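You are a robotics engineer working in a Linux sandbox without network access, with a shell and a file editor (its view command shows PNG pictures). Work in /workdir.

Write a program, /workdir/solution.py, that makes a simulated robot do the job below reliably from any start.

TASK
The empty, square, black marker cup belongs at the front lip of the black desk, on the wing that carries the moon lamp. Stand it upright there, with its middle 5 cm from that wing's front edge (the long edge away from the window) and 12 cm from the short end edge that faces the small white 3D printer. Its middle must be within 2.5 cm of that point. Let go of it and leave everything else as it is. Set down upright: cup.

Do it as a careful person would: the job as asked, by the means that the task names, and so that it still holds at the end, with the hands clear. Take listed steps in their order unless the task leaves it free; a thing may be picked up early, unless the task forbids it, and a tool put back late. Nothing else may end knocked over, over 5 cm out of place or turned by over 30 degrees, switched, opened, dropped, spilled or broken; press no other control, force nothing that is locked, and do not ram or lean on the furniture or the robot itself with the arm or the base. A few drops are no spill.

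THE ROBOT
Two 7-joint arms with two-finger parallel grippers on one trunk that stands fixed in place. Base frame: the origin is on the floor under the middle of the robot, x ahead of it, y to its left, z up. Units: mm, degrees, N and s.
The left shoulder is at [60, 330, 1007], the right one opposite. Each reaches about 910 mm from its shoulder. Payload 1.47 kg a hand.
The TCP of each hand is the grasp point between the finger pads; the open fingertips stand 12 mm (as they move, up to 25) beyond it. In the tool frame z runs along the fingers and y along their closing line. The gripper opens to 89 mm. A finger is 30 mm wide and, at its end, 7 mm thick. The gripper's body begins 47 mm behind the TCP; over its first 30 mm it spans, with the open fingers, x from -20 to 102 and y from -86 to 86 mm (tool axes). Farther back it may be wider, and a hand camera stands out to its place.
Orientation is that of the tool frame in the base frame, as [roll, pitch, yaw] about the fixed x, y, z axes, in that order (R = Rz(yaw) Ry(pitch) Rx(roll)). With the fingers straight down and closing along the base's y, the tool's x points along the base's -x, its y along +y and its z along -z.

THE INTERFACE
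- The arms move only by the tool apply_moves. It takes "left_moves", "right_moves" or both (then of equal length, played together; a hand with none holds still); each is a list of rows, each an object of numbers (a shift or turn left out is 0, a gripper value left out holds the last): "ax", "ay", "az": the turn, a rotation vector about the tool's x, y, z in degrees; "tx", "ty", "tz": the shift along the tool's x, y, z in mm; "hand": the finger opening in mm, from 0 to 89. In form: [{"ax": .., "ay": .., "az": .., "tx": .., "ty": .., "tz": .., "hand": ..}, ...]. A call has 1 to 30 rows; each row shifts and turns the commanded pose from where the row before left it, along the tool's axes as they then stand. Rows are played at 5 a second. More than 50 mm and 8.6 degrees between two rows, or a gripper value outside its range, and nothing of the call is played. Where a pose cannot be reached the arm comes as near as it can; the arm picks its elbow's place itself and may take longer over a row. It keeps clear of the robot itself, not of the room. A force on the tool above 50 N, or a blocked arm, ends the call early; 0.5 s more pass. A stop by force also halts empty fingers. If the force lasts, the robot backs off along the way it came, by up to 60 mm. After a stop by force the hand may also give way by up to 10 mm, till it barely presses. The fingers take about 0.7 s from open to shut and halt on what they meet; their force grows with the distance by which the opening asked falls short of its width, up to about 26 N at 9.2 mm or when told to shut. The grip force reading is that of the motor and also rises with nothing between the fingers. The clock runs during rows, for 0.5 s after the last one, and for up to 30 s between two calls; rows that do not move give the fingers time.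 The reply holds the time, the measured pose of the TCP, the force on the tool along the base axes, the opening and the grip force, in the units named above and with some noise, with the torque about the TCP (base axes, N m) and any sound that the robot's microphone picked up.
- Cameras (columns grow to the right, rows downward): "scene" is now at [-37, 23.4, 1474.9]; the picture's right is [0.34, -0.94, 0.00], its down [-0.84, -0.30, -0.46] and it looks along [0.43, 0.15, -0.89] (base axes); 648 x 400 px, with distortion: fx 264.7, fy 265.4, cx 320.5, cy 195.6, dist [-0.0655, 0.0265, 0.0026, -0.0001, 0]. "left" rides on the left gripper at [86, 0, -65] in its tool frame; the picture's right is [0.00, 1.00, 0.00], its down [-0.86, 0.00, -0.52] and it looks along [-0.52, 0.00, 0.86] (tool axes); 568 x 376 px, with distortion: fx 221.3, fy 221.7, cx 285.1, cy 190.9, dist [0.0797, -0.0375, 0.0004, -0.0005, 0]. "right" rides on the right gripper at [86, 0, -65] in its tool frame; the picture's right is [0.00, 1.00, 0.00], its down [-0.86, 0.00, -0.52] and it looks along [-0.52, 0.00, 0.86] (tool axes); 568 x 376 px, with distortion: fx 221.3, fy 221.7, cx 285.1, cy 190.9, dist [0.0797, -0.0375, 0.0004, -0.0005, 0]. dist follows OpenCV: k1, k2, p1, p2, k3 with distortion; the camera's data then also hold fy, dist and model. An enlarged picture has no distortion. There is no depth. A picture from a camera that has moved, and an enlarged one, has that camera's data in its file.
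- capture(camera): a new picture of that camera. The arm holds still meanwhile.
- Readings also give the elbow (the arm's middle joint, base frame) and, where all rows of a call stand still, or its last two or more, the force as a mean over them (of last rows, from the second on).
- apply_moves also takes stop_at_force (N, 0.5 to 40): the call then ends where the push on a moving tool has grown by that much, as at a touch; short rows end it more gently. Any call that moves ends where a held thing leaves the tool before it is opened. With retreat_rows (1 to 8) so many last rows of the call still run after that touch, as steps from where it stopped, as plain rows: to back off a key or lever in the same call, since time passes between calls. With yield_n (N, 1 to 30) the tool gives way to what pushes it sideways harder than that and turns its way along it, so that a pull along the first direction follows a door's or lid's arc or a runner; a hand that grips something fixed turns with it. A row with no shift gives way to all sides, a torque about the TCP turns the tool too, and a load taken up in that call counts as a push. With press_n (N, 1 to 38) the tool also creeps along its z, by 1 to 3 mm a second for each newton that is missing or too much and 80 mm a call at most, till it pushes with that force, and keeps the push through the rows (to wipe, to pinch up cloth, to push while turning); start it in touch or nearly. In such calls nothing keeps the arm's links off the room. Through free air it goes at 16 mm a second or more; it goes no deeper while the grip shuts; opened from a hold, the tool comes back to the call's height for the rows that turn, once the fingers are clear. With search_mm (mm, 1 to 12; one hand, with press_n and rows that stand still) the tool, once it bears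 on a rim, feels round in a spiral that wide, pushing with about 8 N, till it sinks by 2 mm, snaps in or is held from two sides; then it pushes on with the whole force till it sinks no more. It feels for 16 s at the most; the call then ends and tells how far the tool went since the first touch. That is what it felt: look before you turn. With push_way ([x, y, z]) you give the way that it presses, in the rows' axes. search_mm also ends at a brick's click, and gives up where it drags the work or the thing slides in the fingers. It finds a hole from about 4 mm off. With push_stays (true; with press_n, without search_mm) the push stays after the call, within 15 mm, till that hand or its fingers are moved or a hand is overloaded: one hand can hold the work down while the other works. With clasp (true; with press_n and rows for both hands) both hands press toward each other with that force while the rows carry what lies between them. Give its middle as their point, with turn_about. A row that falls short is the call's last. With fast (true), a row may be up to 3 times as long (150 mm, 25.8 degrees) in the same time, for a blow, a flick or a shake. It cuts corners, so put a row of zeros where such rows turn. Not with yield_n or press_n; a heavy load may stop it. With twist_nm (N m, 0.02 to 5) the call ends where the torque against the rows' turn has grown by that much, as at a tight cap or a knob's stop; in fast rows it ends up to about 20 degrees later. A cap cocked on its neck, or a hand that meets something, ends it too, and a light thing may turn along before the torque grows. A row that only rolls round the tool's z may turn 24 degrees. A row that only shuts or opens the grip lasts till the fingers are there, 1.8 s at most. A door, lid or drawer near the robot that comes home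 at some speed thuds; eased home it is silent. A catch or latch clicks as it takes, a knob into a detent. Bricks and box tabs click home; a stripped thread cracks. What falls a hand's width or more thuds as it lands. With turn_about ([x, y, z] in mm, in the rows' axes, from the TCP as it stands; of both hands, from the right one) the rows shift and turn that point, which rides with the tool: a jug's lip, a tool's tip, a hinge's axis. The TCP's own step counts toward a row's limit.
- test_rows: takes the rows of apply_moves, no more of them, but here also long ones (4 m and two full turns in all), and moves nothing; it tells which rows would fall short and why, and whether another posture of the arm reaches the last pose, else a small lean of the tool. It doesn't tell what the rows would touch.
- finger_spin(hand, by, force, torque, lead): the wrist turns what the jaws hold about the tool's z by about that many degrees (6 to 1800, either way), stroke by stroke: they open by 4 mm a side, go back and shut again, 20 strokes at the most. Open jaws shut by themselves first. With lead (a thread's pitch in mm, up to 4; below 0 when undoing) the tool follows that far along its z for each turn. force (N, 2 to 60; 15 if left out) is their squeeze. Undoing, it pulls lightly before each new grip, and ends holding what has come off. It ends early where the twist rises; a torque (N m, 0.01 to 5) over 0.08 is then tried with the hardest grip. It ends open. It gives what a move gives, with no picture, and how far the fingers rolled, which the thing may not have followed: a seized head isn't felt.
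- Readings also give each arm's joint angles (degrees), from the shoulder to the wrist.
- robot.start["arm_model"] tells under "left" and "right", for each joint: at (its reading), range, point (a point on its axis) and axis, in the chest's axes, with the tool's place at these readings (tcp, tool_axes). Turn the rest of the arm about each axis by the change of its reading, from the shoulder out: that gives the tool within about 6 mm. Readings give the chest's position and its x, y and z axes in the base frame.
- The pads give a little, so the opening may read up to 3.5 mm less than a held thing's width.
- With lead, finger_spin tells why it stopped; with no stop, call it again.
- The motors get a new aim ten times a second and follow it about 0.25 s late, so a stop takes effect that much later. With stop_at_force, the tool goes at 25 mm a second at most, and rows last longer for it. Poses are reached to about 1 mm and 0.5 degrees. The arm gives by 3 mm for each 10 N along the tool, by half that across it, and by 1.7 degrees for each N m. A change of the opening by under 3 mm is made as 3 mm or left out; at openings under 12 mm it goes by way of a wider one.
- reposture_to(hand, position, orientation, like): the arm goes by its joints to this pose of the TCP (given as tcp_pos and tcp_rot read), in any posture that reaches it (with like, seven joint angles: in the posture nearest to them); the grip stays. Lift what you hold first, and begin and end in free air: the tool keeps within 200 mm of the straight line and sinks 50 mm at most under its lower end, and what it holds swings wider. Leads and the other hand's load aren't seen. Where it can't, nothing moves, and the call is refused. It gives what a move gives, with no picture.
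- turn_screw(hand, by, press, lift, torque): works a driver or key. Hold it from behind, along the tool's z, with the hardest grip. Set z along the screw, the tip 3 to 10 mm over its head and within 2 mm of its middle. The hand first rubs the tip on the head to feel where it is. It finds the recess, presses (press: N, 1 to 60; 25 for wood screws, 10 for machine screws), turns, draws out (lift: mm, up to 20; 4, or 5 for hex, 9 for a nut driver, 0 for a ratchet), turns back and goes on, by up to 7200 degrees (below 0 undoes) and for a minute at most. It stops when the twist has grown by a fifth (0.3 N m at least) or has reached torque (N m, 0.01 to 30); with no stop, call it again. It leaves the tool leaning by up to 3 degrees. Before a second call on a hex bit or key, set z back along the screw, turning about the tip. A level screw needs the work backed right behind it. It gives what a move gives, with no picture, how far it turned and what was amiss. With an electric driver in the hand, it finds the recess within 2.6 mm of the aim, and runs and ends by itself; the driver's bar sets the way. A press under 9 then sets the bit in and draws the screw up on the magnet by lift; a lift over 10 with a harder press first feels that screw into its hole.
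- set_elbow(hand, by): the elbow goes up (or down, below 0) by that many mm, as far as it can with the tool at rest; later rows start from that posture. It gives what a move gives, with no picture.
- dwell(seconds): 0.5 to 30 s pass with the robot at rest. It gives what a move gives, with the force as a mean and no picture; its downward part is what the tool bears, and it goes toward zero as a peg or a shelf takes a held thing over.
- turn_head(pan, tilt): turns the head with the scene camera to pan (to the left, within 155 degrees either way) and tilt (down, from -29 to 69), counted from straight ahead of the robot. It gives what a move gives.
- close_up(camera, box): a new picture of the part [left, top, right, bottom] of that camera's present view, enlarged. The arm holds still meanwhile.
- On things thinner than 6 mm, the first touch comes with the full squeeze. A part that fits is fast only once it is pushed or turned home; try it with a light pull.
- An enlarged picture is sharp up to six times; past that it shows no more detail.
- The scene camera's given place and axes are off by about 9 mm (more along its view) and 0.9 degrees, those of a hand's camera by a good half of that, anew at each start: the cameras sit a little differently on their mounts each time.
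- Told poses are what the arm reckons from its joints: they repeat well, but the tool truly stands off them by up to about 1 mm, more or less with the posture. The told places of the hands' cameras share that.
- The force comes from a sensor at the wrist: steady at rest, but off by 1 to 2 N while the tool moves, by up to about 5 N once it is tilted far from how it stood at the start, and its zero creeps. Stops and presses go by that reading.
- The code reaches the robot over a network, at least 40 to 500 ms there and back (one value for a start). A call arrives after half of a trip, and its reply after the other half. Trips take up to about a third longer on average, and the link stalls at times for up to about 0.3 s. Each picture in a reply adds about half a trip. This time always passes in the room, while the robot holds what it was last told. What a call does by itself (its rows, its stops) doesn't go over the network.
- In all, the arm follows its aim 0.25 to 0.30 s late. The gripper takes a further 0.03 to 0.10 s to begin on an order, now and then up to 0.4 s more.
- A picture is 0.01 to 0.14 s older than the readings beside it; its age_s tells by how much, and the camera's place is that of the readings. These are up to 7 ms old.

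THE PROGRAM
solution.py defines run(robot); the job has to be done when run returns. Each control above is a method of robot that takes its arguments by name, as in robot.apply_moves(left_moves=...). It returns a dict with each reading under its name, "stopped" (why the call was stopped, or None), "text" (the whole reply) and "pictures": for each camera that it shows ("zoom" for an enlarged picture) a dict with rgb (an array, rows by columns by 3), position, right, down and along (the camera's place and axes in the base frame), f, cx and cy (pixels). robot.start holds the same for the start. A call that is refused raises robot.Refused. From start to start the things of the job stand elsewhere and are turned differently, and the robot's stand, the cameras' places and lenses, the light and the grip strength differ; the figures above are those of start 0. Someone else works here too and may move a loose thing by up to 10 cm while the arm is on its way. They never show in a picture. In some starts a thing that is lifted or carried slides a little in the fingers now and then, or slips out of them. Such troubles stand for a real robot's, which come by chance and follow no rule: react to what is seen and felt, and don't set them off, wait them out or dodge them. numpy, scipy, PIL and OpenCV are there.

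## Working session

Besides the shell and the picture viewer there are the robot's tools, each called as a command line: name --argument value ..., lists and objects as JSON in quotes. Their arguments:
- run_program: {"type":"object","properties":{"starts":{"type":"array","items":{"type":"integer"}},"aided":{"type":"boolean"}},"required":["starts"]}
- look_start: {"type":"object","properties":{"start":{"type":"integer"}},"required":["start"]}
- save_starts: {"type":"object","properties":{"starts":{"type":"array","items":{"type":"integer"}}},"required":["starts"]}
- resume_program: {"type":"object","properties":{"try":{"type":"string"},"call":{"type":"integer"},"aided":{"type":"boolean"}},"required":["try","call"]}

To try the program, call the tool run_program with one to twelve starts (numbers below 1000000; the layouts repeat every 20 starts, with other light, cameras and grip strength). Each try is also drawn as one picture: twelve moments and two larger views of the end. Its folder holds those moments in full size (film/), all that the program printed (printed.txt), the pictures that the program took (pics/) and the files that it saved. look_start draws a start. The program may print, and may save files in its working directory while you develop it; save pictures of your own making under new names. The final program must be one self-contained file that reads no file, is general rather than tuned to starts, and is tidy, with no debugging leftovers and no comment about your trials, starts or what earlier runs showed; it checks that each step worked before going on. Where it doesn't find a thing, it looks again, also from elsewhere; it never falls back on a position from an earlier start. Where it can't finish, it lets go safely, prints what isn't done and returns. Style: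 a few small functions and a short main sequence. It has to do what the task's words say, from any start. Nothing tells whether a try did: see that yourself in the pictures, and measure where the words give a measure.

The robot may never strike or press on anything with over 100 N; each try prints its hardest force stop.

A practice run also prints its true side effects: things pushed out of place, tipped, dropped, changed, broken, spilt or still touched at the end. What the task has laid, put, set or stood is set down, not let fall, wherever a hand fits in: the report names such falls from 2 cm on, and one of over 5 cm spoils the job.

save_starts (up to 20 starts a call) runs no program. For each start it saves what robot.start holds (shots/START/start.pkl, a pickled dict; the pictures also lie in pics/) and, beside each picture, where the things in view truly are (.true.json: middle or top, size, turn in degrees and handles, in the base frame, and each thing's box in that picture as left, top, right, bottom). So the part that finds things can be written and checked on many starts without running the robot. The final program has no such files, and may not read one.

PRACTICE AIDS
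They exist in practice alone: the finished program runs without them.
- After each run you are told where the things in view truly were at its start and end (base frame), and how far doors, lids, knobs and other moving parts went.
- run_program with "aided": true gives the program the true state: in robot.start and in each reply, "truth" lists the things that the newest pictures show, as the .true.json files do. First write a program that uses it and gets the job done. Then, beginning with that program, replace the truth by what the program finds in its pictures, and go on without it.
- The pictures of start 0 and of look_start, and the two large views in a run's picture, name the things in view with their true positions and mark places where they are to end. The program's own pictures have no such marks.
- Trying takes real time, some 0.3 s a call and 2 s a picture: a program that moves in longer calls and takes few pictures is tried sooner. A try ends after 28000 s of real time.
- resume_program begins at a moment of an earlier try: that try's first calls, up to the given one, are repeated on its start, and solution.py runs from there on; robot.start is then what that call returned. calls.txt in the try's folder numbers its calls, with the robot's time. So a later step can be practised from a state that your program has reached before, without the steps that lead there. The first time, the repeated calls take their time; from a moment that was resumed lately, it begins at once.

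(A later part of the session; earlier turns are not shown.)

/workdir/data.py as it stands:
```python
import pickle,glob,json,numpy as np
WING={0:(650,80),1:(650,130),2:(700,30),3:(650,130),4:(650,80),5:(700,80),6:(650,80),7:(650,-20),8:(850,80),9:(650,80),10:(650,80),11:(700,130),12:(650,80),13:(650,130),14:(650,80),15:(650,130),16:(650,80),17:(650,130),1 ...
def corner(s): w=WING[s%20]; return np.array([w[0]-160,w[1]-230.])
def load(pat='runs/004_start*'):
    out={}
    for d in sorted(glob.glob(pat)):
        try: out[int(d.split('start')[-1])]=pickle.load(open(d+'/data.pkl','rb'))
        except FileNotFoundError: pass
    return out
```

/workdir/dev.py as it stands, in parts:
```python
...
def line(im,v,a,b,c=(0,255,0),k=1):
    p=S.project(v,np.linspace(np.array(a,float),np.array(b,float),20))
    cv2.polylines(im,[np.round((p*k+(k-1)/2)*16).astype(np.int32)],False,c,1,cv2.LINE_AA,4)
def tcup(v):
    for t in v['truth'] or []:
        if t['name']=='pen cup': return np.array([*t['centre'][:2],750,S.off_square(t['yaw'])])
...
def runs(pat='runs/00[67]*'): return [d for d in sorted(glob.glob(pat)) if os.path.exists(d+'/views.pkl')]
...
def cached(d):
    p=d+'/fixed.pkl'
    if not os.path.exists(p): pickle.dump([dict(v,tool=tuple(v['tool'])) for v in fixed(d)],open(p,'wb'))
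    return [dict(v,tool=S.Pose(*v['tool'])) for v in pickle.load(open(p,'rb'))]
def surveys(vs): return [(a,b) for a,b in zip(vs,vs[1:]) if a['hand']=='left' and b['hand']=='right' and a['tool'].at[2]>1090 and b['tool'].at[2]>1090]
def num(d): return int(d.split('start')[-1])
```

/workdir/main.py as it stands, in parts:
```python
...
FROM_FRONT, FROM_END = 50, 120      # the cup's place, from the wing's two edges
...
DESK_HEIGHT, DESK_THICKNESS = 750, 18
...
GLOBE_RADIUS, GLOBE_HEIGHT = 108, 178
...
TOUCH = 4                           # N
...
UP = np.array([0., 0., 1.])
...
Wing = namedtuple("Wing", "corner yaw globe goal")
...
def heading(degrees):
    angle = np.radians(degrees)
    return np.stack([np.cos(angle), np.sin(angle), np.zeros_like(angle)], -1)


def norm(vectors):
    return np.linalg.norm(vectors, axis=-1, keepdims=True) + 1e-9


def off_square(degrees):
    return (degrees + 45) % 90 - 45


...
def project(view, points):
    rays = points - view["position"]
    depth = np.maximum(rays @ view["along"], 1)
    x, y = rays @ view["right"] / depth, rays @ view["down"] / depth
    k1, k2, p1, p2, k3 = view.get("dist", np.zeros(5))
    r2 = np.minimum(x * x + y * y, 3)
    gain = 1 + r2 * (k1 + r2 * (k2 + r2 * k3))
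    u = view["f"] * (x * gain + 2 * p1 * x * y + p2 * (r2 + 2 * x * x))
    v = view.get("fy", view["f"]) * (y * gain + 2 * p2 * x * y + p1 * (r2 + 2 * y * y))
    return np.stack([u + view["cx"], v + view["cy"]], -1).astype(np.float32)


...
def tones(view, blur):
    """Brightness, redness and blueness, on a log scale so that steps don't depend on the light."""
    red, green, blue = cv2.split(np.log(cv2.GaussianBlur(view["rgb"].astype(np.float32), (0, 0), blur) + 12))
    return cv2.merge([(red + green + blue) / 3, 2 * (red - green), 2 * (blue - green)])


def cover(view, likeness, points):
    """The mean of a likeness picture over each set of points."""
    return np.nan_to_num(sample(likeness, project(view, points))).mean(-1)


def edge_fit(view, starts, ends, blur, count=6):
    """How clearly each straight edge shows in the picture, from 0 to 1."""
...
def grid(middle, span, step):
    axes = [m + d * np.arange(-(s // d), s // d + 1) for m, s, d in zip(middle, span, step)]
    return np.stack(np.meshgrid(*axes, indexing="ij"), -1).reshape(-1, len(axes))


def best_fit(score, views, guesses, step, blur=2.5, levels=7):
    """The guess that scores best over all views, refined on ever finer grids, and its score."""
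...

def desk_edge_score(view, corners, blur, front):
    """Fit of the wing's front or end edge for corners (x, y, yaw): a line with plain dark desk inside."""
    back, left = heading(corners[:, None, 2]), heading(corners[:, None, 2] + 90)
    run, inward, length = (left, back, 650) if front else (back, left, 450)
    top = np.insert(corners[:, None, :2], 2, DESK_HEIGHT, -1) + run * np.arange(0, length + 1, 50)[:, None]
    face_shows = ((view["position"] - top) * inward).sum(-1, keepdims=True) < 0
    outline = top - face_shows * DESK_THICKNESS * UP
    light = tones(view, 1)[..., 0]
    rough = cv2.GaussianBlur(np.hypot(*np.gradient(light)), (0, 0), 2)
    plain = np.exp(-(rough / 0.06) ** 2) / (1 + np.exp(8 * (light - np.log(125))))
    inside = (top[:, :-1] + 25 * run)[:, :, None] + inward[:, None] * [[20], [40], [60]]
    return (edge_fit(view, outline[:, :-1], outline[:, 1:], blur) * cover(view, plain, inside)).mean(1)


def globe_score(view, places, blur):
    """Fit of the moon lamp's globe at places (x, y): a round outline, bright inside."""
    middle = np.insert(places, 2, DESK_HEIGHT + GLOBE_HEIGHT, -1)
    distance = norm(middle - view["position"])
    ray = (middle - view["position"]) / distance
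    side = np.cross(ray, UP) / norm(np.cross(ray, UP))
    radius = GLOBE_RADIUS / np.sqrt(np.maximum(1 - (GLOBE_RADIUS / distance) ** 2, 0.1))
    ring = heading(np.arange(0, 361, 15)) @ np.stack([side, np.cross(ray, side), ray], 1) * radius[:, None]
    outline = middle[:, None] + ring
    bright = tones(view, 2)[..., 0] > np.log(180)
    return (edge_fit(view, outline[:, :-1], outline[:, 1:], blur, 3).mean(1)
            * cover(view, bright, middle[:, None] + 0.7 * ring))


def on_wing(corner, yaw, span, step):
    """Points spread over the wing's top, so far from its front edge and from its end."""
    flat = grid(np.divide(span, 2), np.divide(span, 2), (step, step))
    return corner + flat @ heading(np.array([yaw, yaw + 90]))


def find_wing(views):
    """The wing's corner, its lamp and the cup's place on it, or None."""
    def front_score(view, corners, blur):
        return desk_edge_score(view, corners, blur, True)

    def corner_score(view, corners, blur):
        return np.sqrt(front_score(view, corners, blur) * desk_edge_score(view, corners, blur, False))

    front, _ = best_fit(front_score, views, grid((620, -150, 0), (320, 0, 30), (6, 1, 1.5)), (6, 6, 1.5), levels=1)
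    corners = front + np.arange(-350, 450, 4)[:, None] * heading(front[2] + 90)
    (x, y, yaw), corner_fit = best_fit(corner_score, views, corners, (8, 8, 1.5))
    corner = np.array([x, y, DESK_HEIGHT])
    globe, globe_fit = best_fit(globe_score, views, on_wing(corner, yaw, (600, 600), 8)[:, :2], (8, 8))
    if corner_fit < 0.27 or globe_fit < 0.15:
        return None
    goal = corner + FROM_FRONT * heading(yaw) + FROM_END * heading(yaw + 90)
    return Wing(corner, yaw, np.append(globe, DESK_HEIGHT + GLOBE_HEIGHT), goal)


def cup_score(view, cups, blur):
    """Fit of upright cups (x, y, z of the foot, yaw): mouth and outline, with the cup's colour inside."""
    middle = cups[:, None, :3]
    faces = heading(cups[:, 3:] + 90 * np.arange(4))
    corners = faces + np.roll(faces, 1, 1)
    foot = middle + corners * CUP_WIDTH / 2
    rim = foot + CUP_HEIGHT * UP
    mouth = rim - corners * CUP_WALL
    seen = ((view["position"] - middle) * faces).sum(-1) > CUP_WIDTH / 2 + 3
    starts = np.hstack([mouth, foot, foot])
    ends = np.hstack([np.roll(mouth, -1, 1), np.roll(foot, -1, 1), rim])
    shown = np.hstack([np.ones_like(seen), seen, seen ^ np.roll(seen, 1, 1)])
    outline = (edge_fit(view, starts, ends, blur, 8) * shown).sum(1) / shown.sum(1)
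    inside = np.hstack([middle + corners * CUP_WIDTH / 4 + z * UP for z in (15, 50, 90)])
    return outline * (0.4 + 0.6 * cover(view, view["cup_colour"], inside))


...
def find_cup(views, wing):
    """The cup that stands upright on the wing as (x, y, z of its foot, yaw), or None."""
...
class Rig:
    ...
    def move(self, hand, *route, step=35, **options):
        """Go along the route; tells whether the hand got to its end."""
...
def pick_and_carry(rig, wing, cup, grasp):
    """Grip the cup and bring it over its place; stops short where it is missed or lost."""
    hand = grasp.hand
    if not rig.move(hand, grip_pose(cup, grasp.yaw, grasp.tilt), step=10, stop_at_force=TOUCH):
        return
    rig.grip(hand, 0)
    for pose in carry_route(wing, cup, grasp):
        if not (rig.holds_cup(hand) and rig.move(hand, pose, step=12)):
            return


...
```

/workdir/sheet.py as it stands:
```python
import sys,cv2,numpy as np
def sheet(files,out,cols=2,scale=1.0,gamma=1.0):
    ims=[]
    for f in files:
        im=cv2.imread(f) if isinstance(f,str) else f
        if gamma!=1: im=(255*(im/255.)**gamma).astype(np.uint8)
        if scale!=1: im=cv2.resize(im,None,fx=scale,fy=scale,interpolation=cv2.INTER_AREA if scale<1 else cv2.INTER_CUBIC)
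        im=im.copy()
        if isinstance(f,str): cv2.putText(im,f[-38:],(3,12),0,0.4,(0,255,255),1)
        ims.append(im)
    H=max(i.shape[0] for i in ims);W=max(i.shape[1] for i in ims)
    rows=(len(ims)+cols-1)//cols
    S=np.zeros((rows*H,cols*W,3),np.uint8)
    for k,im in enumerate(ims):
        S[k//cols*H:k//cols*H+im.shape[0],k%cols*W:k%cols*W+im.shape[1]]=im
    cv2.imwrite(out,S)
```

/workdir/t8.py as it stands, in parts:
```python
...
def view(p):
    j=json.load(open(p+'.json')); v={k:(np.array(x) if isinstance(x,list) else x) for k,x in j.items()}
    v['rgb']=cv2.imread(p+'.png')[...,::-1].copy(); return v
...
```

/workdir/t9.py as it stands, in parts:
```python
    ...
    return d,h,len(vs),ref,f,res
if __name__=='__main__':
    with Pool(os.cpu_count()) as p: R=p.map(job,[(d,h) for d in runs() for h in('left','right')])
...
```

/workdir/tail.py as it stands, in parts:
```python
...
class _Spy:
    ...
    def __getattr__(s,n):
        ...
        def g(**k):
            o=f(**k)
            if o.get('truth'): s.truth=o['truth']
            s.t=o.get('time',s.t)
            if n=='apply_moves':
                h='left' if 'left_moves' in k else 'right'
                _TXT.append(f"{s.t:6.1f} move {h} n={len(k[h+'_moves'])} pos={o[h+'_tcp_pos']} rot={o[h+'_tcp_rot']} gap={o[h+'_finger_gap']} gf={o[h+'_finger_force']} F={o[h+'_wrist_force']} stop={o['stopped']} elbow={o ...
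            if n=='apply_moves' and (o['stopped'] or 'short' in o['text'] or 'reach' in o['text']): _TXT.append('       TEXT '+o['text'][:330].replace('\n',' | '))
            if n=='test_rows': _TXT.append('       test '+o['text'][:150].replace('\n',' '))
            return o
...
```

View /workdir/pics/t.png

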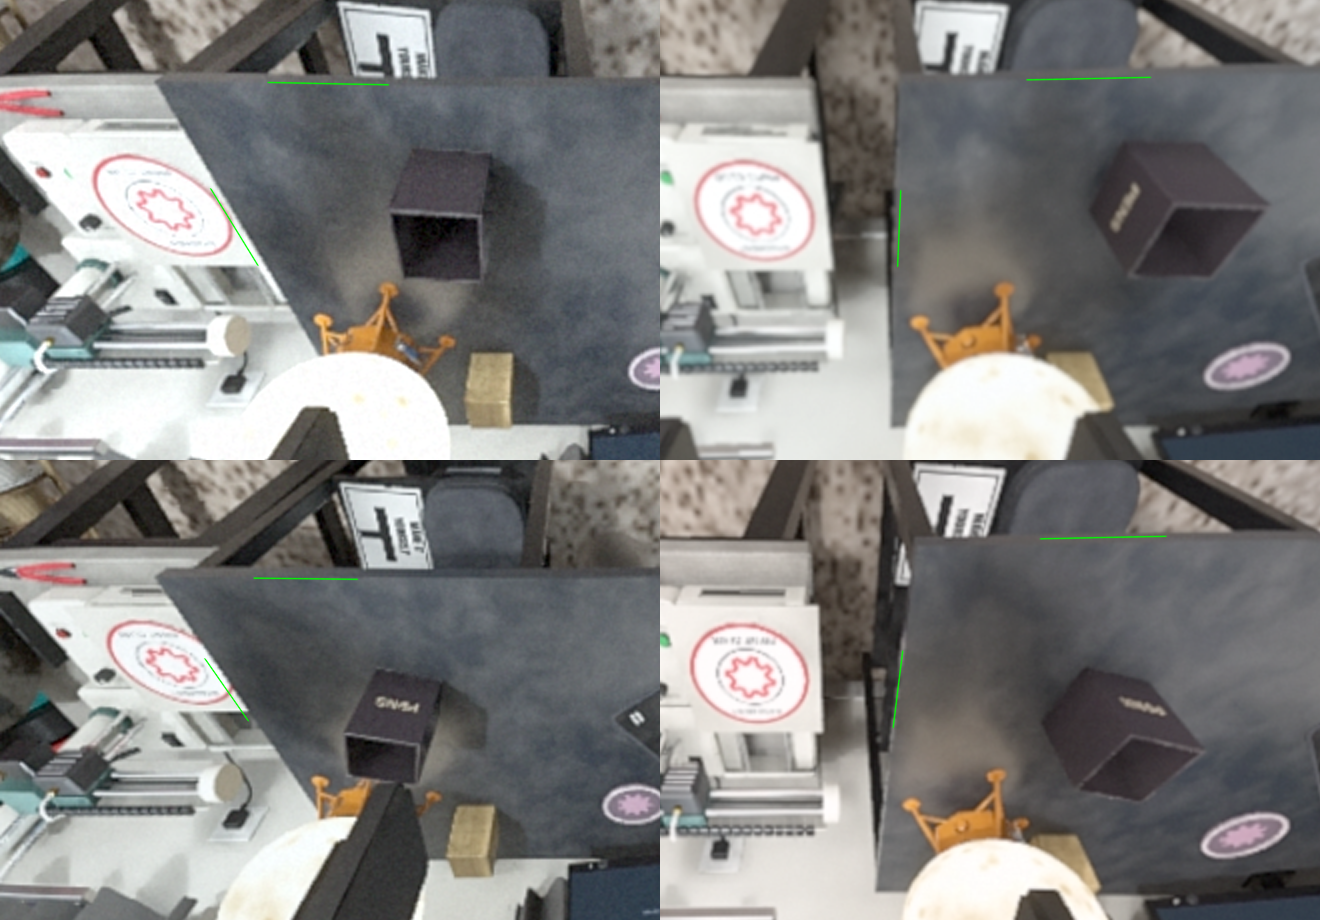

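```bash
cd /workdir && cat > t10.py <<'E'
from dev import *
from multiprocessing import Pool
from main import *
def mk(topw):
    def edge(view, corners, blur, front):
        back, left = heading(corners[:, None, 2]), heading(corners[:, None, 2] + 90)
        run, inward, length = (left, back, 650) if front else (back, left, 450)
        top = np.insert(corners[:, None, :2], 2, DESK_HEIGHT, -1) + run * np.arange(0, length + 1, 50)[:, None]
        face_shows = ((view["position"] - top) * inward).sum(-1, keepdims=True) < 0
        outline = top - face_shows * DESK_THICKNESS * UP
        light = tones(view, 1)[..., 0]
        rough = cv2.GaussianBlur(np.hypot(*np.gradient(light)), (0, 0), 2)
        plain = np.exp(-(rough / 0.06) ** 2) / (1 + np.exp(8 * (light - np.log(125))))
        inside = (top[:, :-1] + 25 * run)[:, :, None] + inward[:, None] * [[20], [40], [60]]
        e=edge_fit(view, outline[:, :-1], outline[:, 1:], blur)
        if topw: e=(1-topw)*e+topw*edge_fit(view, top[:, :-1], top[:, 1:], blur)
        return (e * cover(view, plain, inside)).mean(1)
    fs=lambda v,c,b: edge(v,c,b,True)
    cs=lambda v,c,b: np.sqrt(edge(v,c,b,True)*edge(v,c,b,False))
    return fs,cs
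def job(a):
    d,k=a; vs=surveys(cached(d))[k]; T=corner(num(d)); out={}
    for w in (0,0.35,0.5):
        fs,cs=mk(w)
        front,_=best_fit(fs, vs, grid((620, -150, 0), (320, 0, 30), (6, 1, 1.5)), (6, 6, 1.5), levels=1)
        C = front + np.arange(-350, 450, 4)[:, None] * heading(front[2] + 90)
        c0,f0=best_fit(cs,vs,C,(8,8,1.5),levels=2)
        far=C[np.abs(C[:,1]-T[1])>45]; fneg=best_fit(cs,vs,far,(8,8,1.5),levels=1)[1]
        per=[best_fit(cs,[v],grid(c0,(15,15,2),(3,3,1)),(3,3,1),1.5,4) for v in vs]
        g=lambda c: (c[:2]+50*heading(c[2])[:2]+120*heading(c[2]+90)[:2])-(T+[50,120])
        out[w]=np.array([*g(c0),f0,fneg,*g(per[0][0]),per[0][1],*g(per[1][0]),per[1][1]])
    return d,k,out
if __name__=='__main__':
    J=[(d,k) for d in runs() for k in range(min(3,len(surveys(cached(d)))))]
    with Pool(2) as p: R=p.map(job,J)
    pickle.dump(R,open('t10.pkl','wb'))
    np.set_printoptions(precision=2)
    for w in R[0][2]:
        A=np.array([r[2][w] for r in R]); print('topw',w,len(A))
        for n,E in (('joint',A[:,:2]),('left',A[:,4:6]),('right',A[:,7:9]),('avg',(A[:,4:6]+A[:,7:9])/2)):
            print('  ',n,'mean',E.mean(0),'sd',E.std(0),'max',np.abs(E).max(0),round(np.linalg.norm(E,axis=1).max(),1))
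        print('   joint fit min',A[:,2].min().round(2),'neg max',A[:,3].max().round(2),'min ratio',(A[:,2]/A[:,3]).min().round(2),'left min',A[:,6].min().round(2),'right min',A[:,9].min().round(2))
E
time OMP_NUM_THREADS=1 python3 t10.py
```

```text
topw 0 45
   joint mean [3.17 0.38] sd [2.9  3.12] max [9.74 6.75] 11.9
   left mean [2.02 2.66] sd [4.19 3.74] max [13.29  9.85] 14.0
   right mean [-0.32 -4.89] sd [5.25 3.91] max [12.27 14.23] 16.0
   avg mean [ 0.85 -1.11] sd [3.53 2.9 ] max [7.98 9.95] 11.6
   joint fit min 0.31 neg max 0.36 min ratio 1.08 left min 0.37 right min 0.34
topw 0.35 45
   joint mean [-0.82  0.1 ] sd [3.56 2.86] max [6.71 6.8 ] 9.6
   left mean [-0.68  3.12] sd [1.68 3.61] max [ 5.17 11.8 ] 11.8
   right mean [-1.58 -5.41] sd [3.52 4.1 ] max [ 6.95 14.82] 15.3
   avg mean [-1.13 -1.15] sd [1.96 2.77] max [5.18 8.77] 8.8
   joint fit min 0.3 neg max 0.35 min ratio 1.05 left min 0.36 right min 0.31
topw 0.5 45
   joint mean [-2.1   0.17] sd [3.68 2.85] max [15.55  6.37] 15.5
   left mean [-0.79  3.05] sd [1.71 3.65] max [ 5.17 11.8 ] 11.8
   right mean [-1.64 -5.1 ] sd [3.42 3.62] max [ 7.32 14.31] 15.0
   avg mean [-1.22 -1.03] sd [1.96 2.5 ] max [5.01 5.71] 6.0
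   joint fit min 0.29 neg max 0.35 min ratio 1.02 left min 0.36 right min 0.3
real	1m7.990s
user	1m58.630s
sys	0m8.887s
```

```bash
cd /workdir && cat > t11.py <<'E'
from t10 import *
R=pickle.load(open('t10.pkl','rb'))
R.sort(key=lambda r:r[2][0.5][2]/r[2][0.5][3])
fs,cs=mk(0.5)
import matplotlib; matplotlib.use('Agg'); import matplotlib.pyplot as plt
fig,ax=plt.subplots(3,2,figsize=(12,8))
for a,(d,k,o) in zip(ax.ravel(),R[:6]):
    vs=surveys(cached(d))[k]; T=corner(num(d))
    C=np.array([*T,0])+np.arange(-350,450,2)[:,None]*heading(90.)
    for v in vs: a.plot(C[:,1]-T[1],cs(v,C,2.5)**2/fs(v,C,2.5),label=v['hand']+' end'); a.plot(C[:,1]-T[1],fs(v,C,2.5),':',label=v['hand']+' front')
    a.set_title(f'{d} {k} {o[0.5][2]:.2f} {o[0.5][3]:.2f}')
a.legend(); plt.tight_layout(); plt.savefig('pics/t.png',dpi=85)
E
python3 t11.py
```

```text
Traceback (most recent call last):
  File "/workdir/t11.py", line 5, in <module>
    import matplotlib; matplotlib.use('Agg'); import matplotlib.pyplot as plt
    ^^^^^^^^^^^^^^^^^
ModuleNotFoundError: No module named 'matplotlib'
```

View /workdir/pics/t.png

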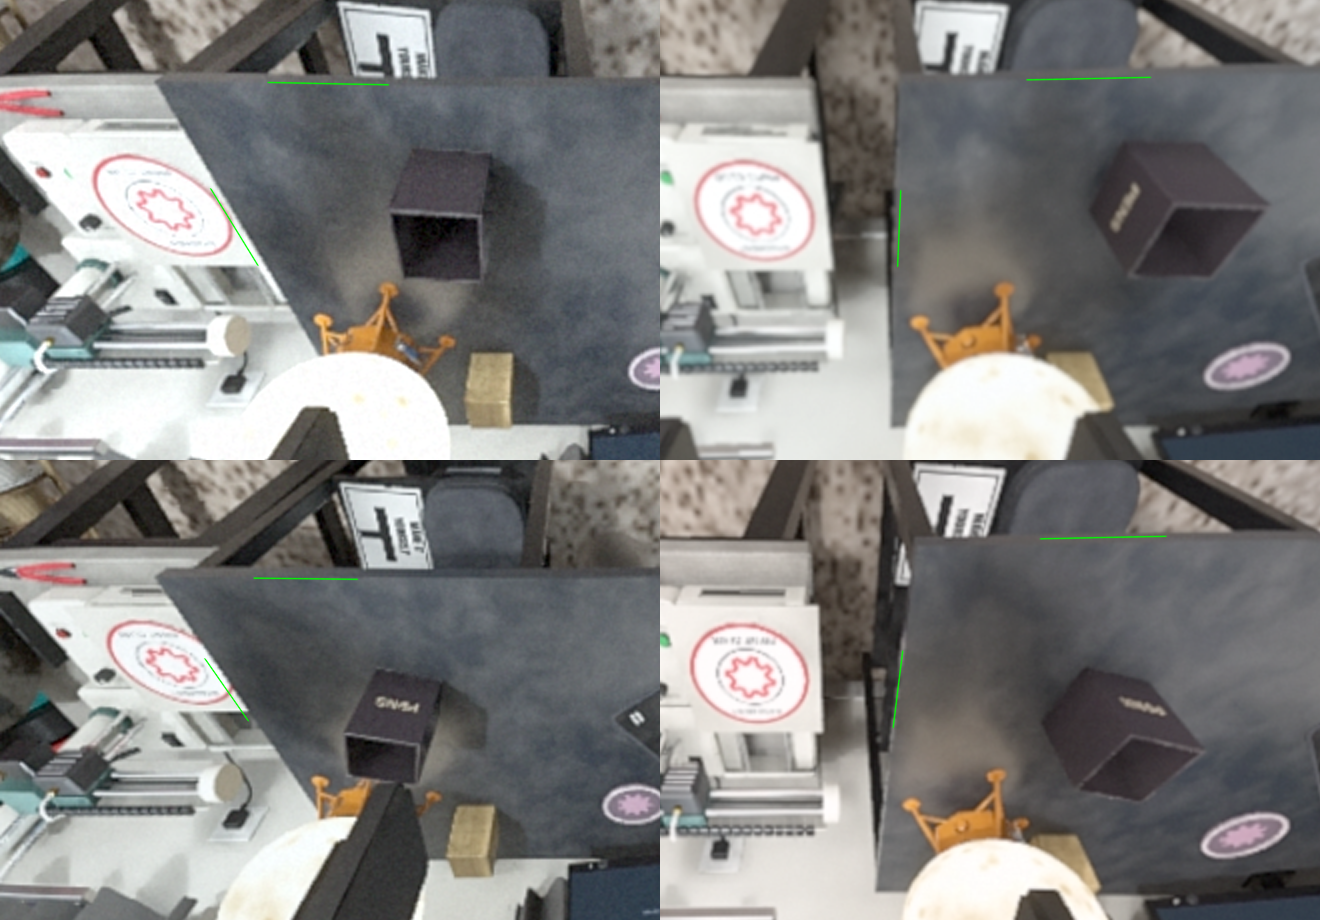

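```bash
cd /workdir && cat >> dev.py <<'E'
def plot(x,ys,title,W=560,H=200,top=0.8):
    im=np.full((H,W,3),255,np.uint8); X=(x-x.min())/(x.max()-x.min())*(W-1)
    for g in np.arange(-300,500,100):
        gx=int((g-x.min())/(x.max()-x.min())*(W-1)); cv2.line(im,(gx,0),(gx,H),(220,220,220)); cv2.putText(im,str(g),(gx,H-3),0,0.35,(90,90,90))
    for y,c in zip(ys,[(255,0,0),(0,0,255),(255,170,170),(170,170,255),(0,0,0)]):
        cv2.polylines(im,[np.stack([X,H-1-np.nan_to_num(y)/top*H],1).astype(np.int32)],False,c,1,cv2.LINE_AA)
    cv2.putText(im,title,(3,12),0,0.4,(0,0,0)); return im
E
cat > t11.py <<'E'
from t10 import *
R=pickle.load(open('t10.pkl','rb'))
R.sort(key=lambda r:r[2][0.5][2]/r[2][0.5][3])
fs,cs=mk(0.5); ims=[]
for (d,k,o) in R[:6]:
    vs=surveys(cached(d))[k]; T=corner(num(d))
    C=np.array([*T,0])+np.arange(-350,450,2)[:,None]*heading(90.)
    ims.append(plot(C[:,1]-T[1],[cs(v,C,2.5)**2/(1e-6+fs(v,C,2.5)) for v in vs]+[fs(v,C,2.5) for v in vs],f'{d} {k} {o[0.5][2]:.2f} {o[0.5][3]:.2f} blue=left red=right pale=front'))
sheet(ims,'pics/t.png',2)
E
python3 t11.py
```

```text
(no output)
```

View /workdir/pics/t.png

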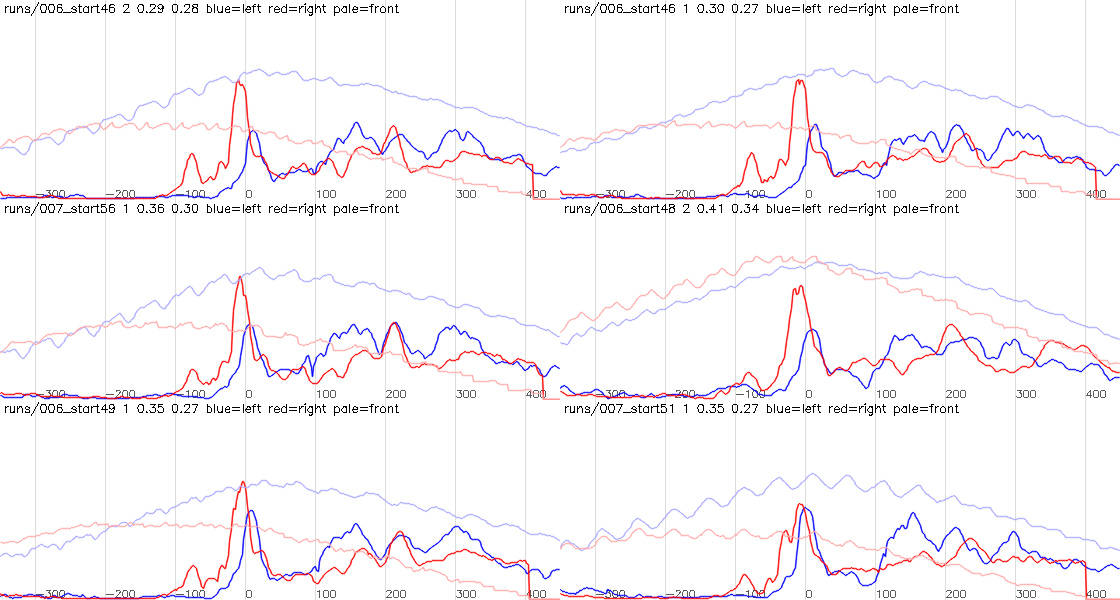

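```bash
cd /workdir && python3 - <<'E'
s=open('main.py').read()
a=s.index('def desk_edge_score'); b=s.index('def globe_score')
s=s[:a]+'''def desk_colour(view):
    """Where the picture is plain and dark, as the desk's top is."""
    light = tones(view, 1)[..., 0]
    rough = cv2.GaussianBlur(np.hypot(*np.gradient(light)), (0, 0), 2)
    return np.exp(-(rough / 0.06) ** 2) / (1 + np.exp(8 * (light - np.log(125))))


def desk_edge_score(view, corners, blur, run, inward, length):
    """Fit of a desk edge that runs from each corner (x, y, yaw): the board's top and foot lines, desk inside."""
    top = np.insert(corners[:, None, :2], 2, DESK_HEIGHT, -1) + run * np.arange(0, length + 1, 50)[:, None]
    face_shows = ((view["position"] - top) * inward).sum(-1, keepdims=True) < 0
    lines = np.stack([top, top - face_shows * DESK_THICKNESS * UP])
    inside = (top[:, :-1] + 25 * run)[:, :, None] + inward[:, None] * [[20], [40], [60]]
    sharp = edge_fit(view, lines[:, :, :-1], lines[:, :, 1:], blur).mean(0)
    return (sharp * cover(view, view["desk_colour"], inside)).mean(1)


def front_score(view, corners, blur):
    back, left = heading(corners[:, None, 2]), heading(corners[:, None, 2] + 90)
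    return desk_edge_score(view, corners, blur, left, back, 650)


def corner_score(view, corners, blur):
    """Fit of the wing's corner: its front edge, its end edge, and no more desk past the end."""
    back, left = heading(corners[:, None, 2]), heading(corners[:, None, 2] + 90)
    past = grid((170, -80), (150, 60), (30, 20)) @ np.hstack([back, left])
    free = 1 - cover(view, view["desk_colour"], np.insert(corners[:, None, :2], 2, DESK_HEIGHT, -1) + past)
    return free * np.sqrt(front_score(view, corners, blur) * desk_edge_score(view, corners, blur, back, left, 450))


'''+s[b:]
a=s.index('def find_wing'); b=s.index('def cup_score')
s=s[:a]+'''def find_wing(views):
    """The wing's corner, its lamp and the cup's place on it, or None."""
    views = [dict(view, desk_colour=desk_colour(view)) for view in views]
    front, _ = best_fit(front_score, views, grid((620, -150, 0), (320, 0, 30), (6, 1, 1.5)), (6, 6, 1.5), levels=1)
    corners = front + np.arange(-350, 450, 4)[:, None] * heading(front[2] + 90)
    rough, corner_fit = best_fit(corner_score, views, corners, (8, 8, 1.5), levels=2)
    nearby = grid(rough, (15, 15, 2), (3, 3, 1))
    x, y, yaw = np.mean([best_fit(corner_score, [view], nearby, (3, 3, 1), 1.5, 4)[0] for view in views], 0)
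    corner = np.array([x, y, DESK_HEIGHT])
    globe, globe_fit = best_fit(globe_score, views, on_wing(corner, yaw, (600, 600), 8)[:, :2], (8, 8))
    if corner_fit < 0.2 or globe_fit < 0.15:
        return None
    goal = corner + FROM_FRONT * heading(yaw) + FROM_END * heading(yaw + 90)
    return Wing(corner, yaw, np.append(globe, DESK_HEIGHT + GLOBE_HEIGHT), goal)


'''+s[b:]
open('main.py','w').write(s)
E
cat > t12.py <<'E'
from dev import *
from multiprocessing import Pool
from main import *
import sys,time
def job(a):
    d,k=a; vs=surveys(cached(d))[k]; T=corner(num(d)); rec=[]
    bf=S.best_fit
    def spy(*a,**k):
        r=bf(*a,**k); rec.append(r); return r
    S.best_fit=spy; t=time.process_time(); w=S.find_wing(vs); t=time.process_time()-t; S.best_fit=bf
    vs=[dict(v,desk_colour=desk_colour(v)) for v in vs]
    G=grid((*T,0),(300,400,12),(8,5,3)); G=G[(np.abs(G[:,:2]-T)>35).any(1)]
    ng,nf=bf(corner_score,vs,G,(8,8,1.5),levels=1)
    GF=grid((620, -150, 0), (320, 0, 30), (6, 1, 1.5)); GF=GF[np.abs(GF[:,0]-T[0])>40]
    fg,ff=bf(front_score,vs,GF,(8,8,1.5),levels=1)
    e=w.goal[:2]-T-[50,120] if w else np.full(2,np.nan)
    return d,k,np.array([*e,rec[1][1],nf,rec[0][1],ff,rec[-1][1],t]),ng-[*T,0],fg-[*T,0]
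if __name__=='__main__':
    J=[(d,k) for d in runs(*sys.argv[1:]) for k in range(min(3,len(surveys(cached(d)))))]
    with Pool(2) as p: R=p.map(job,J)
    np.set_printoptions(precision=2)
    A=np.array([r[2] for r in R]); print(len(A),'ex ey fit neg front frontneg globe t'); print(A.min(0),A.max(0),A.mean(0),sep='\n')
    for r in sorted(R,key=lambda r:r[2][2]/r[2][3])[:4]: print(*r)
    for r in sorted(R,key=lambda r:r[2][4]/r[2][5])[:4]: print(*r)
E
time OMP_NUM_THREADS=1 python3 t12.py
```

```text
45 ex ey fit neg front frontneg globe t
[-5.01 -9.3   0.27  0.21  0.35  0.22  0.23  0.89]
[3.56 3.67 0.5  0.35 0.58 0.39 0.52 1.23]
[-1.19 -1.16  0.39  0.28  0.43  0.28  0.39  1.07]
runs/007_start52 1 [-0.13 -5.71  0.41  0.35  0.37  0.27  0.46  1.09] [168.   0.   0.] [172.    0.    1.5]
runs/007_start53 2 [ 1.59 -0.21  0.36  0.29  0.35  0.25  0.31  1.11] [ 40. -10.   6.] [ 46. -50.   6.]
runs/007_start53 1 [1.17 3.26 0.36 0.29 0.37 0.27 0.23 1.17] [40. -5.  6.] [ 46. -50.   6.]
runs/007_start57 1 [-0.66 -3.22  0.35  0.28  0.36  0.24  0.33  1.  ] [168.  -5.   0.] [172. -50.   0.]
runs/006_start49 1 [1.14 0.64 0.33 0.23 0.37 0.27 0.36 1.  ] [40. -5.  6.] [184.    0.    1.5]
runs/007_start53 2 [ 1.59 -0.21  0.36  0.29  0.35  0.25  0.31  1.11] [ 40. -10.   6.] [ 46. -50.   6.]
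runs/006_start44 1 [-4.61 -2.75  0.32  0.23  0.37  0.26  0.33  1.  ] [160.   0.   0.] [172.   0.   3.]
runs/007_start53 1 [1.17 3.26 0.36 0.29 0.37 0.27 0.23 1.17] [40. -5.  6.] [ 46. -50.   6.]
real	6m54.462s
user	11m37.081s
sys	1m18.101s
```

```bash
cd /workdir && python3 - <<'E'
s=open('main.py').read()
a=s.index('def desk_edge_score'); b=s.index('def globe_score')
s=s[:a]+'''def desk_edge_score(view, corners, blur, run, inward, length):
    """Fit of a desk edge that runs from each corner (x, y, yaw): sharp lines, desk inside and none outside."""
    run, inward = heading(corners[:, None, 2] + run), heading(corners[:, None, 2] + inward)
    top = np.insert(corners[:, None, :2], 2, DESK_HEIGHT, -1) + run * np.arange(0, length + 1, 50)[:, None]
    face_shows = ((view["position"] - top) * inward).sum(-1, keepdims=True) < 0
    lines = np.stack([top, top - face_shows * DESK_THICKNESS * UP])
    sharp = edge_fit(view, lines[:, :, :-1], lines[:, :, 1:], blur).mean(0)
    middles = (top[:, :-1] + 25 * run)[:, :, None]
    inside = cover(view, view["desk_colour"], middles + inward[:, None] * [[20], [40], [60]])
    outside = cover(view, view["desk_colour"], middles - inward[:, None] * [[25], [55], [85], [115], [145]])
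    return (sharp * inside).mean(1) * (1 - outside.mean(1))


def front_score(view, corners, blur):
    return desk_edge_score(view, corners, blur, run=90, inward=0, length=650)


def corner_score(view, corners, blur):
    end = desk_edge_score(view, corners, blur, run=0, inward=90, length=450)
    return np.sqrt(front_score(view, corners, blur) * end)


'''+s[b:]
open('main.py','w').write(s)
E
sed -i 's/G=grid((\*T,0),(300,400,12),(8,5,3))/G=grid((*T,0),(240,360,6),(8,6,6))/' t12.py; time OMP_NUM_THREADS=1 python3 t12.py
```

```text
45 ex ey fit neg front frontneg globe t
[-5.26 -5.46  0.27  0.21  0.31  0.18  0.23  0.93]
[3.42 4.28 0.48 0.32 0.49 0.32 0.52 1.23]
[-1.04 -1.29  0.38  0.26  0.38  0.23  0.39  1.03]
runs/006_start46 1 [-0.07  1.47  0.28  0.22  0.36  0.2   0.35  1.01] [-40.  42.  -6.] [-44.   0.  -6.]
runs/006_start46 2 [0.42 0.78 0.27 0.21 0.36 0.19 0.32 1.02] [  0. 156.   0.] [-44.   0.  -6.]
runs/007_start53 1 [1.12 3.5  0.35 0.27 0.32 0.22 0.23 1.  ] [40. -6.  6.] [ 46. -50.   6.]
runs/007_start53 2 [ 1.86 -0.24  0.35  0.28  0.32  0.22  0.31  1.15] [ 40. -12.   6.] [ 46. -50.   6.]
runs/007_start53 2 [ 1.86 -0.24  0.35  0.28  0.32  0.22  0.31  1.15] [ 40. -12.   6.] [ 46. -50.   6.]
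runs/006_start42 1 [-2.66  2.98  0.34  0.24  0.32  0.22  0.46  1.02] [ 40. -12.   6.] [-46.  50.  -6.]
runs/007_start53 1 [1.12 3.5  0.35 0.27 0.32 0.22 0.23 1.  ] [40. -6.  6.] [ 46. -50.   6.]
runs/007_start68 2 [-2.06 -3.69  0.43  0.29  0.45  0.31  0.46  1.  ] [-40.  18.  -6.] [-46.   0.  -6.]
real	1m49.016s
user	3m2.999s
sys	0m20.176s
```

```bash
cd /workdir && cat > t13.py <<'E'
from dev import *
from multiprocessing import Pool
from main import *
import sys,time
def job(a):
    d,idx=a; V=cached(d); vs=[V[i] for i in idx]; T=tcup(vs[-1]); rec=[]
    w=Wing(np.append(corner(num(d)),750),0.,None,None)
    bf=S.best_fit
    def spy(score,views,G,*a,**k):
        r=bf(score,views,G,*a,**k); rec.append(r)
        G2=G[np.linalg.norm(G[:,:2]-T[:2],axis=1)>45] if T is not None else []
        rec.append(bf(score,views,G2,*a,**k) if len(G2) else (np.zeros(4),0)); return r
    S.best_fit=spy; c=S.find_cup(vs,w); S.best_fit=bf
    kind='survey' if len(vs)>1 else 'one' if vs[0]['tool'].at[2]>1090 else 'high' if vs[0]['tool'].at[2]>920 else 'low'
    if not rec or T is None: return d,idx,kind,None
    e=np.full(3,np.nan) if c is None else np.array([*(c-T)[:2],off_square(c[3]-T[3])])
    neg=rec[1][1] if np.linalg.norm(rec[1][0][:2]-T[:2])>25 else 0
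    return d,idx,kind,np.array([*e,rec[0][0][2]-750,rec[0][1],neg,rec[1][0][2]-750 if neg else 0])
if __name__=='__main__':
    J=[]
    for d in runs(*sys.argv[1:]):
        V=cached(d)
        for a,b in surveys(V)[:2]:
            i=[k for k,v in enumerate(V) if v is a][0]; J+=[(d,[i,i+1]),(d,[i]),(d,[i+1])]
        J+=[(d,[i]) for i,v in enumerate(V[:14]) if v['tool'].at[2]<1090]
    with Pool(2) as p: R=p.map(job,J)
    np.set_printoptions(precision=2)
    print('ex ey eyaw dz fit neg negdz')
    for kind in ('survey','one','high','low'):
        A=np.array([r[3] for r in R if r[2]==kind and r[3] is not None]); ok=np.hypot(A[:,0],A[:,1])<(15 if kind in('survey','one') else 5)
        print(kind,len(A),ok.sum()); print('  ',A[ok].min(0),'\n  ',A[ok].max(0),'\n  ',A[ok].mean(0))
        for r in R:
            if r[2]==kind and (r[3] is None or not np.hypot(*r[3][:2])<(15 if kind in('survey','one') else 5) or r[3][5]>0.43): print('    ',*r)
E
time OMP_NUM_THREADS=1 python3 t13.py
```

```text
ex ey eyaw dz fit neg negdz
survey 40 40
   [ -8.42  -5.19  -2.07 -10.08   0.56   0.   -19.49] 
   [ 2.6   3.01  1.7   2.29  0.71  0.52 26.42] 
   [-1.6  -1.09 -0.21 -3.91  0.64  0.23  0.67]
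     runs/006_start68 [0, 1] survey [ -6.28  -0.75  -0.55  -7.51   0.63   0.51 -19.23]
     runs/007_start68 [0, 1] survey [ -3.02  -0.53  -0.45  -5.51   0.63   0.52 -18.53]
one 80 80
   [ -8.78  -9.02  -5.82 -20.22   0.52   0.   -37.41] 
   [ 7.83  4.4   2.49 -2.49  0.75  0.69 31.15] 
   [-1.21 -1.29 -0.07 -8.76  0.66  0.29 -6.57]
     runs/006_start42 [0] one [ -2.54   1.68   0.14  -8.68   0.72   0.48 -16.51]
     runs/006_start42 [5] one [ -2.63  -0.2   -0.6   -3.42   0.67   0.47 -10.24]
     runs/006_start46 [0] one [  0.61  -0.34  -5.82 -14.24   0.63   0.43  15.84]
     runs/006_start48 [0] one [ -1.71  -0.5    1.4  -19.43   0.69   0.59 -27.53]
     runs/006_start48 [4] one [ -3.97   0.82  -0.99  -7.14   0.7    0.5  -31.58]
     runs/006_start49 [6] one [ 1.84  2.88  0.17 -6.07  0.59  0.46 26.49]
     runs/006_start68 [0] one [  2.6   -1.18   0.68 -18.92   0.69   0.56 -29.21]
     runs/006_start68 [3] one [  3.13  -2.18   2.49 -19.32   0.69   0.56 -24.25]
     runs/007_start51 [0] one [ -0.05  -0.95   0.32  -8.31   0.67   0.44 -27.62]
     runs/007_start52 [6] one [-2.53 -1.01  1.73 -6.24  0.65  0.49 28.  ]
     runs/007_start53 [4] one [ -4.05   2.85   2.44 -20.22   0.69   0.46   1.23]
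     runs/007_start55 [0] one [  0.62   1.36  -0.59 -12.19   0.64   0.44 -33.21]
     runs/007_start57 [0] one [ 0.79 -2.09 -1.39 -5.92  0.69  0.45  0.74]
     runs/007_start59 [6] one [ -3.24  -1.09  -0.19  -4.46   0.62   0.45 -25.86]
     runs/007_start59 [7] one [-0.74 -1.28  1.05 -2.49  0.65  0.51 -7.86]
     runs/007_start68 [0] one [  2.29  -1.66   0.79 -17.7    0.69   0.69 -18.43]
     runs/007_start88 [0] one [  1.83  -2.92  -0.55 -16.24   0.68   0.59 -25.32]
high 31 31
   [ -2.52  -1.61  -1.8   -8.18   0.63   0.   -24.32] 
   [ 2.04  0.95  1.84 -2.13  0.76  0.48 23.6 ] 
   [-0.2  -0.27 -0.27 -4.31  0.69  0.34  0.33]
     runs/006_start42 [2] high [-2.52  0.27 -1.8  -3.79  0.67  0.43 23.6 ]
     runs/007_start53 [2] high [ 1.35 -0.44 -0.59 -2.13  0.69  0.45  2.02]
     runs/007_start56 [2] high [ -0.64  -0.91   0.    -5.04   0.72   0.47 -13.12]
     runs/007_start57 [2] high [-1.51  0.87  1.84 -3.47  0.68  0.47 20.34]
     runs/007_start59 [2] high [  0.05  -1.03  -0.46  -3.48   0.69   0.45 -20.94]
     runs/007_start68 [5] high [ 0.79 -1.38 -0.99 -5.35  0.72  0.48  6.93]
low 26 24
   [ -2.61  -1.14  -1.54  -4.41   0.6    0.   -25.21] 
   [3.78 1.73 1.74 0.81 0.77 0.5  8.01] 
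   [-0.47  0.04  0.   -2.74  0.71  0.35 -3.62]
     runs/006_start44 [3] low [-2.03 -0.59  0.12 -2.83  0.71  0.5  -5.33]
     runs/006_start46 [7] low [-0.18  0.43  0.   -2.73  0.65  0.45  0.33]
     runs/006_start48 [3] low [  nan   nan   nan -8.48  0.33  0.33 -8.48]
     runs/007_start53 [3] low [   nan    nan    nan -13.14   0.43   0.43 -13.14]
     runs/007_start54 [3] low [-0.88 -0.43 -1.54 -4.14  0.6   0.44 -4.36]
     runs/007_start56 [3] low [ -1.52  -0.41   0.53  -3.05   0.76   0.44 -25.21]
     runs/007_start57 [3] low [-1.24 -0.01 -0.42 -3.65  0.7   0.47 -1.58]
     runs/007_start59 [5] low [ 0.29 -0.71  0.07 -1.48  0.74  0.45 -2.4 ]
real	2m0.919s
user	3m15.093s
sys	0m39.117s
```

```bash
cd /workdir && python3 - <<'E'
t=open('tail.py').read()
t=t.replace("(o['stopped'] or 'short' in o['text'] or 'reach' in o['text']): _TXT.append('       TEXT '+o['text'][:330].replace('\\n',' | '))",
 "True:\n                x=[l for l in o['text'].split('\\n') if l and not l.startswith(('time','left_','right_','chest','head','stopped in row'))]\n                if x: _TXT.append('       TEXT '+' | '.join(x)[:500])")
t=t.replace("            if n=='test_rows'","            if n=='dwell': _TXT.append(f\"{s.t:6.1f} dwell FL={o['left_wrist_force']} FR={o['right_wrist_force']}\")\n            if n=='test_rows'")
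open('tail.py','w').write(t)
s=open('main.py').read()
s=s.replace("rig.move(hand, pose, step=12)","rig.move(hand, pose, step=12, stop_at_force=TOUCH)")
open('main.py','w').write(s)
E
cat main.py tail.py > solution.py && python3 -c "import solution"
```

```text
(no output)
```

run_program --starts '[68,44,57,42]' --aided true

```text
start 68: the program ran to its end; ended at 63 s after 33 calls; force stops 0; side effects: none; picture: runs/008_start68/film.png
truly, at the start (base frame, mm): pen cup middle [803.0, 49.0, 802.0], turned 96.0 degrees; desk right wing top [850.0, 80.0, 750.0], turned 0.0 degrees
truly, at the end (base frame, mm): pen cup middle [739.0, -35.0, 802.0], turned 91.0 degrees; desk right wing top [850.0, 80.0, 750.0], turned 0.0 degrees
truly, parts that move: moon lamp power button slides from 0 (shut) to 2 (open) mm: -0 at the start, -0 to -0 on the way, -0 at the end; small printer bed slides from -10 (shut) to 120 (open) mm: -0 at the start, -0 to -0 on the way, -0 at the end; small printer print head slides from -135 (shut) to 5 (open) mm: 0 at the start, 0 to 0 on the way, 0 at the end
Done: the cup stands upright, 3 mm from its place.

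start 44: the program ran to its end; ended at 51 s after 31 calls; force stops 0; side effects: none; picture: runs/008_start44/film.png
truly, at the start (base frame, mm): pen cup middle [639.0, 0.0, 802.0], turned 7.0 degrees; desk right wing top [650.0, 80.0, 750.0], turned 0.0 degrees; small printer print head middle [760.0, -405.0, 778.0], slid to 0.0 (shut -135.0, open 5.0); small printer arm middle [781.0, -410.0, 777.0], slid to -0.3 (shut -112.0, open 80.0); moon lamp power button middle [799.0, -62.0, 806.0], slid to -0.0 (shut 0.0, open 2.0); moon lamp middle [846.0, -35.0, 893.0], turned -60.0 degrees; round sign middle [700.0, -335.0, 626.0], turned -90.0 degrees
truly, at the end (base frame, mm): pen cup middle [538.0, -33.0, 802.0], turned 0.0 degrees; desk right wing top [650.0, 80.0, 750.0], turned 0.0 degrees
truly, parts that move: small printer print head slides from -135 (shut) to 5 (open) mm: 0 at the start, 0 to 0 on the way, 0 at the end; small printer arm slides from -112 (shut) to 80 (open) mm: -0.3 at the start, -0.3 to -0.3 on the way, -0.3 at the end; moon lamp power button slides from 0 (shut) to 2 (open) mm: -0 at the start, -0 to -0 on the way, -0 at the end; small printer bed slides from -10 (shut) to 120 (open) mm: -0 at the start, -0 to -0 on the way, -0 at the end
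Done: the cup stands upright, 3 mm from its place.

start 57: the program ran to its end; ended at 101 s after 53 calls; force stops 0; side effects: none; picture: runs/008_start57/film.png
truly, at the start (base frame, mm): pen cup middle [653.0, 63.0, 802.0], turned 171.0 degrees; desk right wing top [650.0, 130.0, 750.0], turned 0.0 degrees; mouse mat middle [682.0, 570.0, 751.0], turned -48.0 degrees
truly, at the end (base frame, mm): pen cup middle [541.0, 18.0, 802.0], turned -180.0 degrees; desk right wing top [650.0, 130.0, 750.0], turned 0.0 degrees
truly, parts that move: moon lamp power button slides from 0 (shut) to 2 (open) mm: -0 at the start, -0 to -0 on the way, -0 at the end; small printer bed slides from -10 (shut) to 120 (open) mm: -0 at the start, -0 to -0 on the way, -0 at the end; upright monitor power button slides from 0 (shut) to 2 (open) mm: -0 at the start, -0 to -0 on the way, -0 at the end; small printer print head slides from -135 (shut) to 5 (open) mm: 0 at the start, 0 to 0 on the way, 0 at the end; small printer arm slides from -112 (shut) to 80 (open) mm: -0.3 at the start, -0.3 to -0.3 on the way, -0.3 at the end
Done: the cup stands upright, 2 mm from its place.

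start 42: the program ran to its end; ended at 49 s after 31 calls; force stops 0; side effects: none; picture: runs/008_start42/film.png
truly, at the start (base frame, mm): pen cup middle [655.0, -51.0, 802.0], turned -23.0 degrees; desk right wing top [700.0, 30.0, 750.0], turned 0.0 degrees; moon lamp power button middle [825.0, -112.0, 806.0], slid to -0.0 (shut 0.0, open 2.0); small printer print head middle [810.0, -455.0, 778.0], slid to 0.0 (shut -135.0, open 5.0); moon lamp middle [872.0, -85.0, 893.0], turned -60.0 degrees
truly, at the end (base frame, mm): pen cup middle [591.0, -77.0, 802.0], turned 1.0 degrees; desk right wing top [700.0, 30.0, 750.0], turned 0.0 degrees
truly, parts that move: moon lamp power button slides from 0 (shut) to 2 (open) mm: -0 at the start, -0 to -0 on the way, -0 at the end; small printer print head slides from -135 (shut) to 5 (open) mm: 0 at the start, 0 to 0 on the way, 0 at the end; small printer bed slides from -10 (shut) to 120 (open) mm: -0 at the start, -0 to -0 on the way, -0 at the end
Done: the cup stands upright, 1 mm from its place.
```

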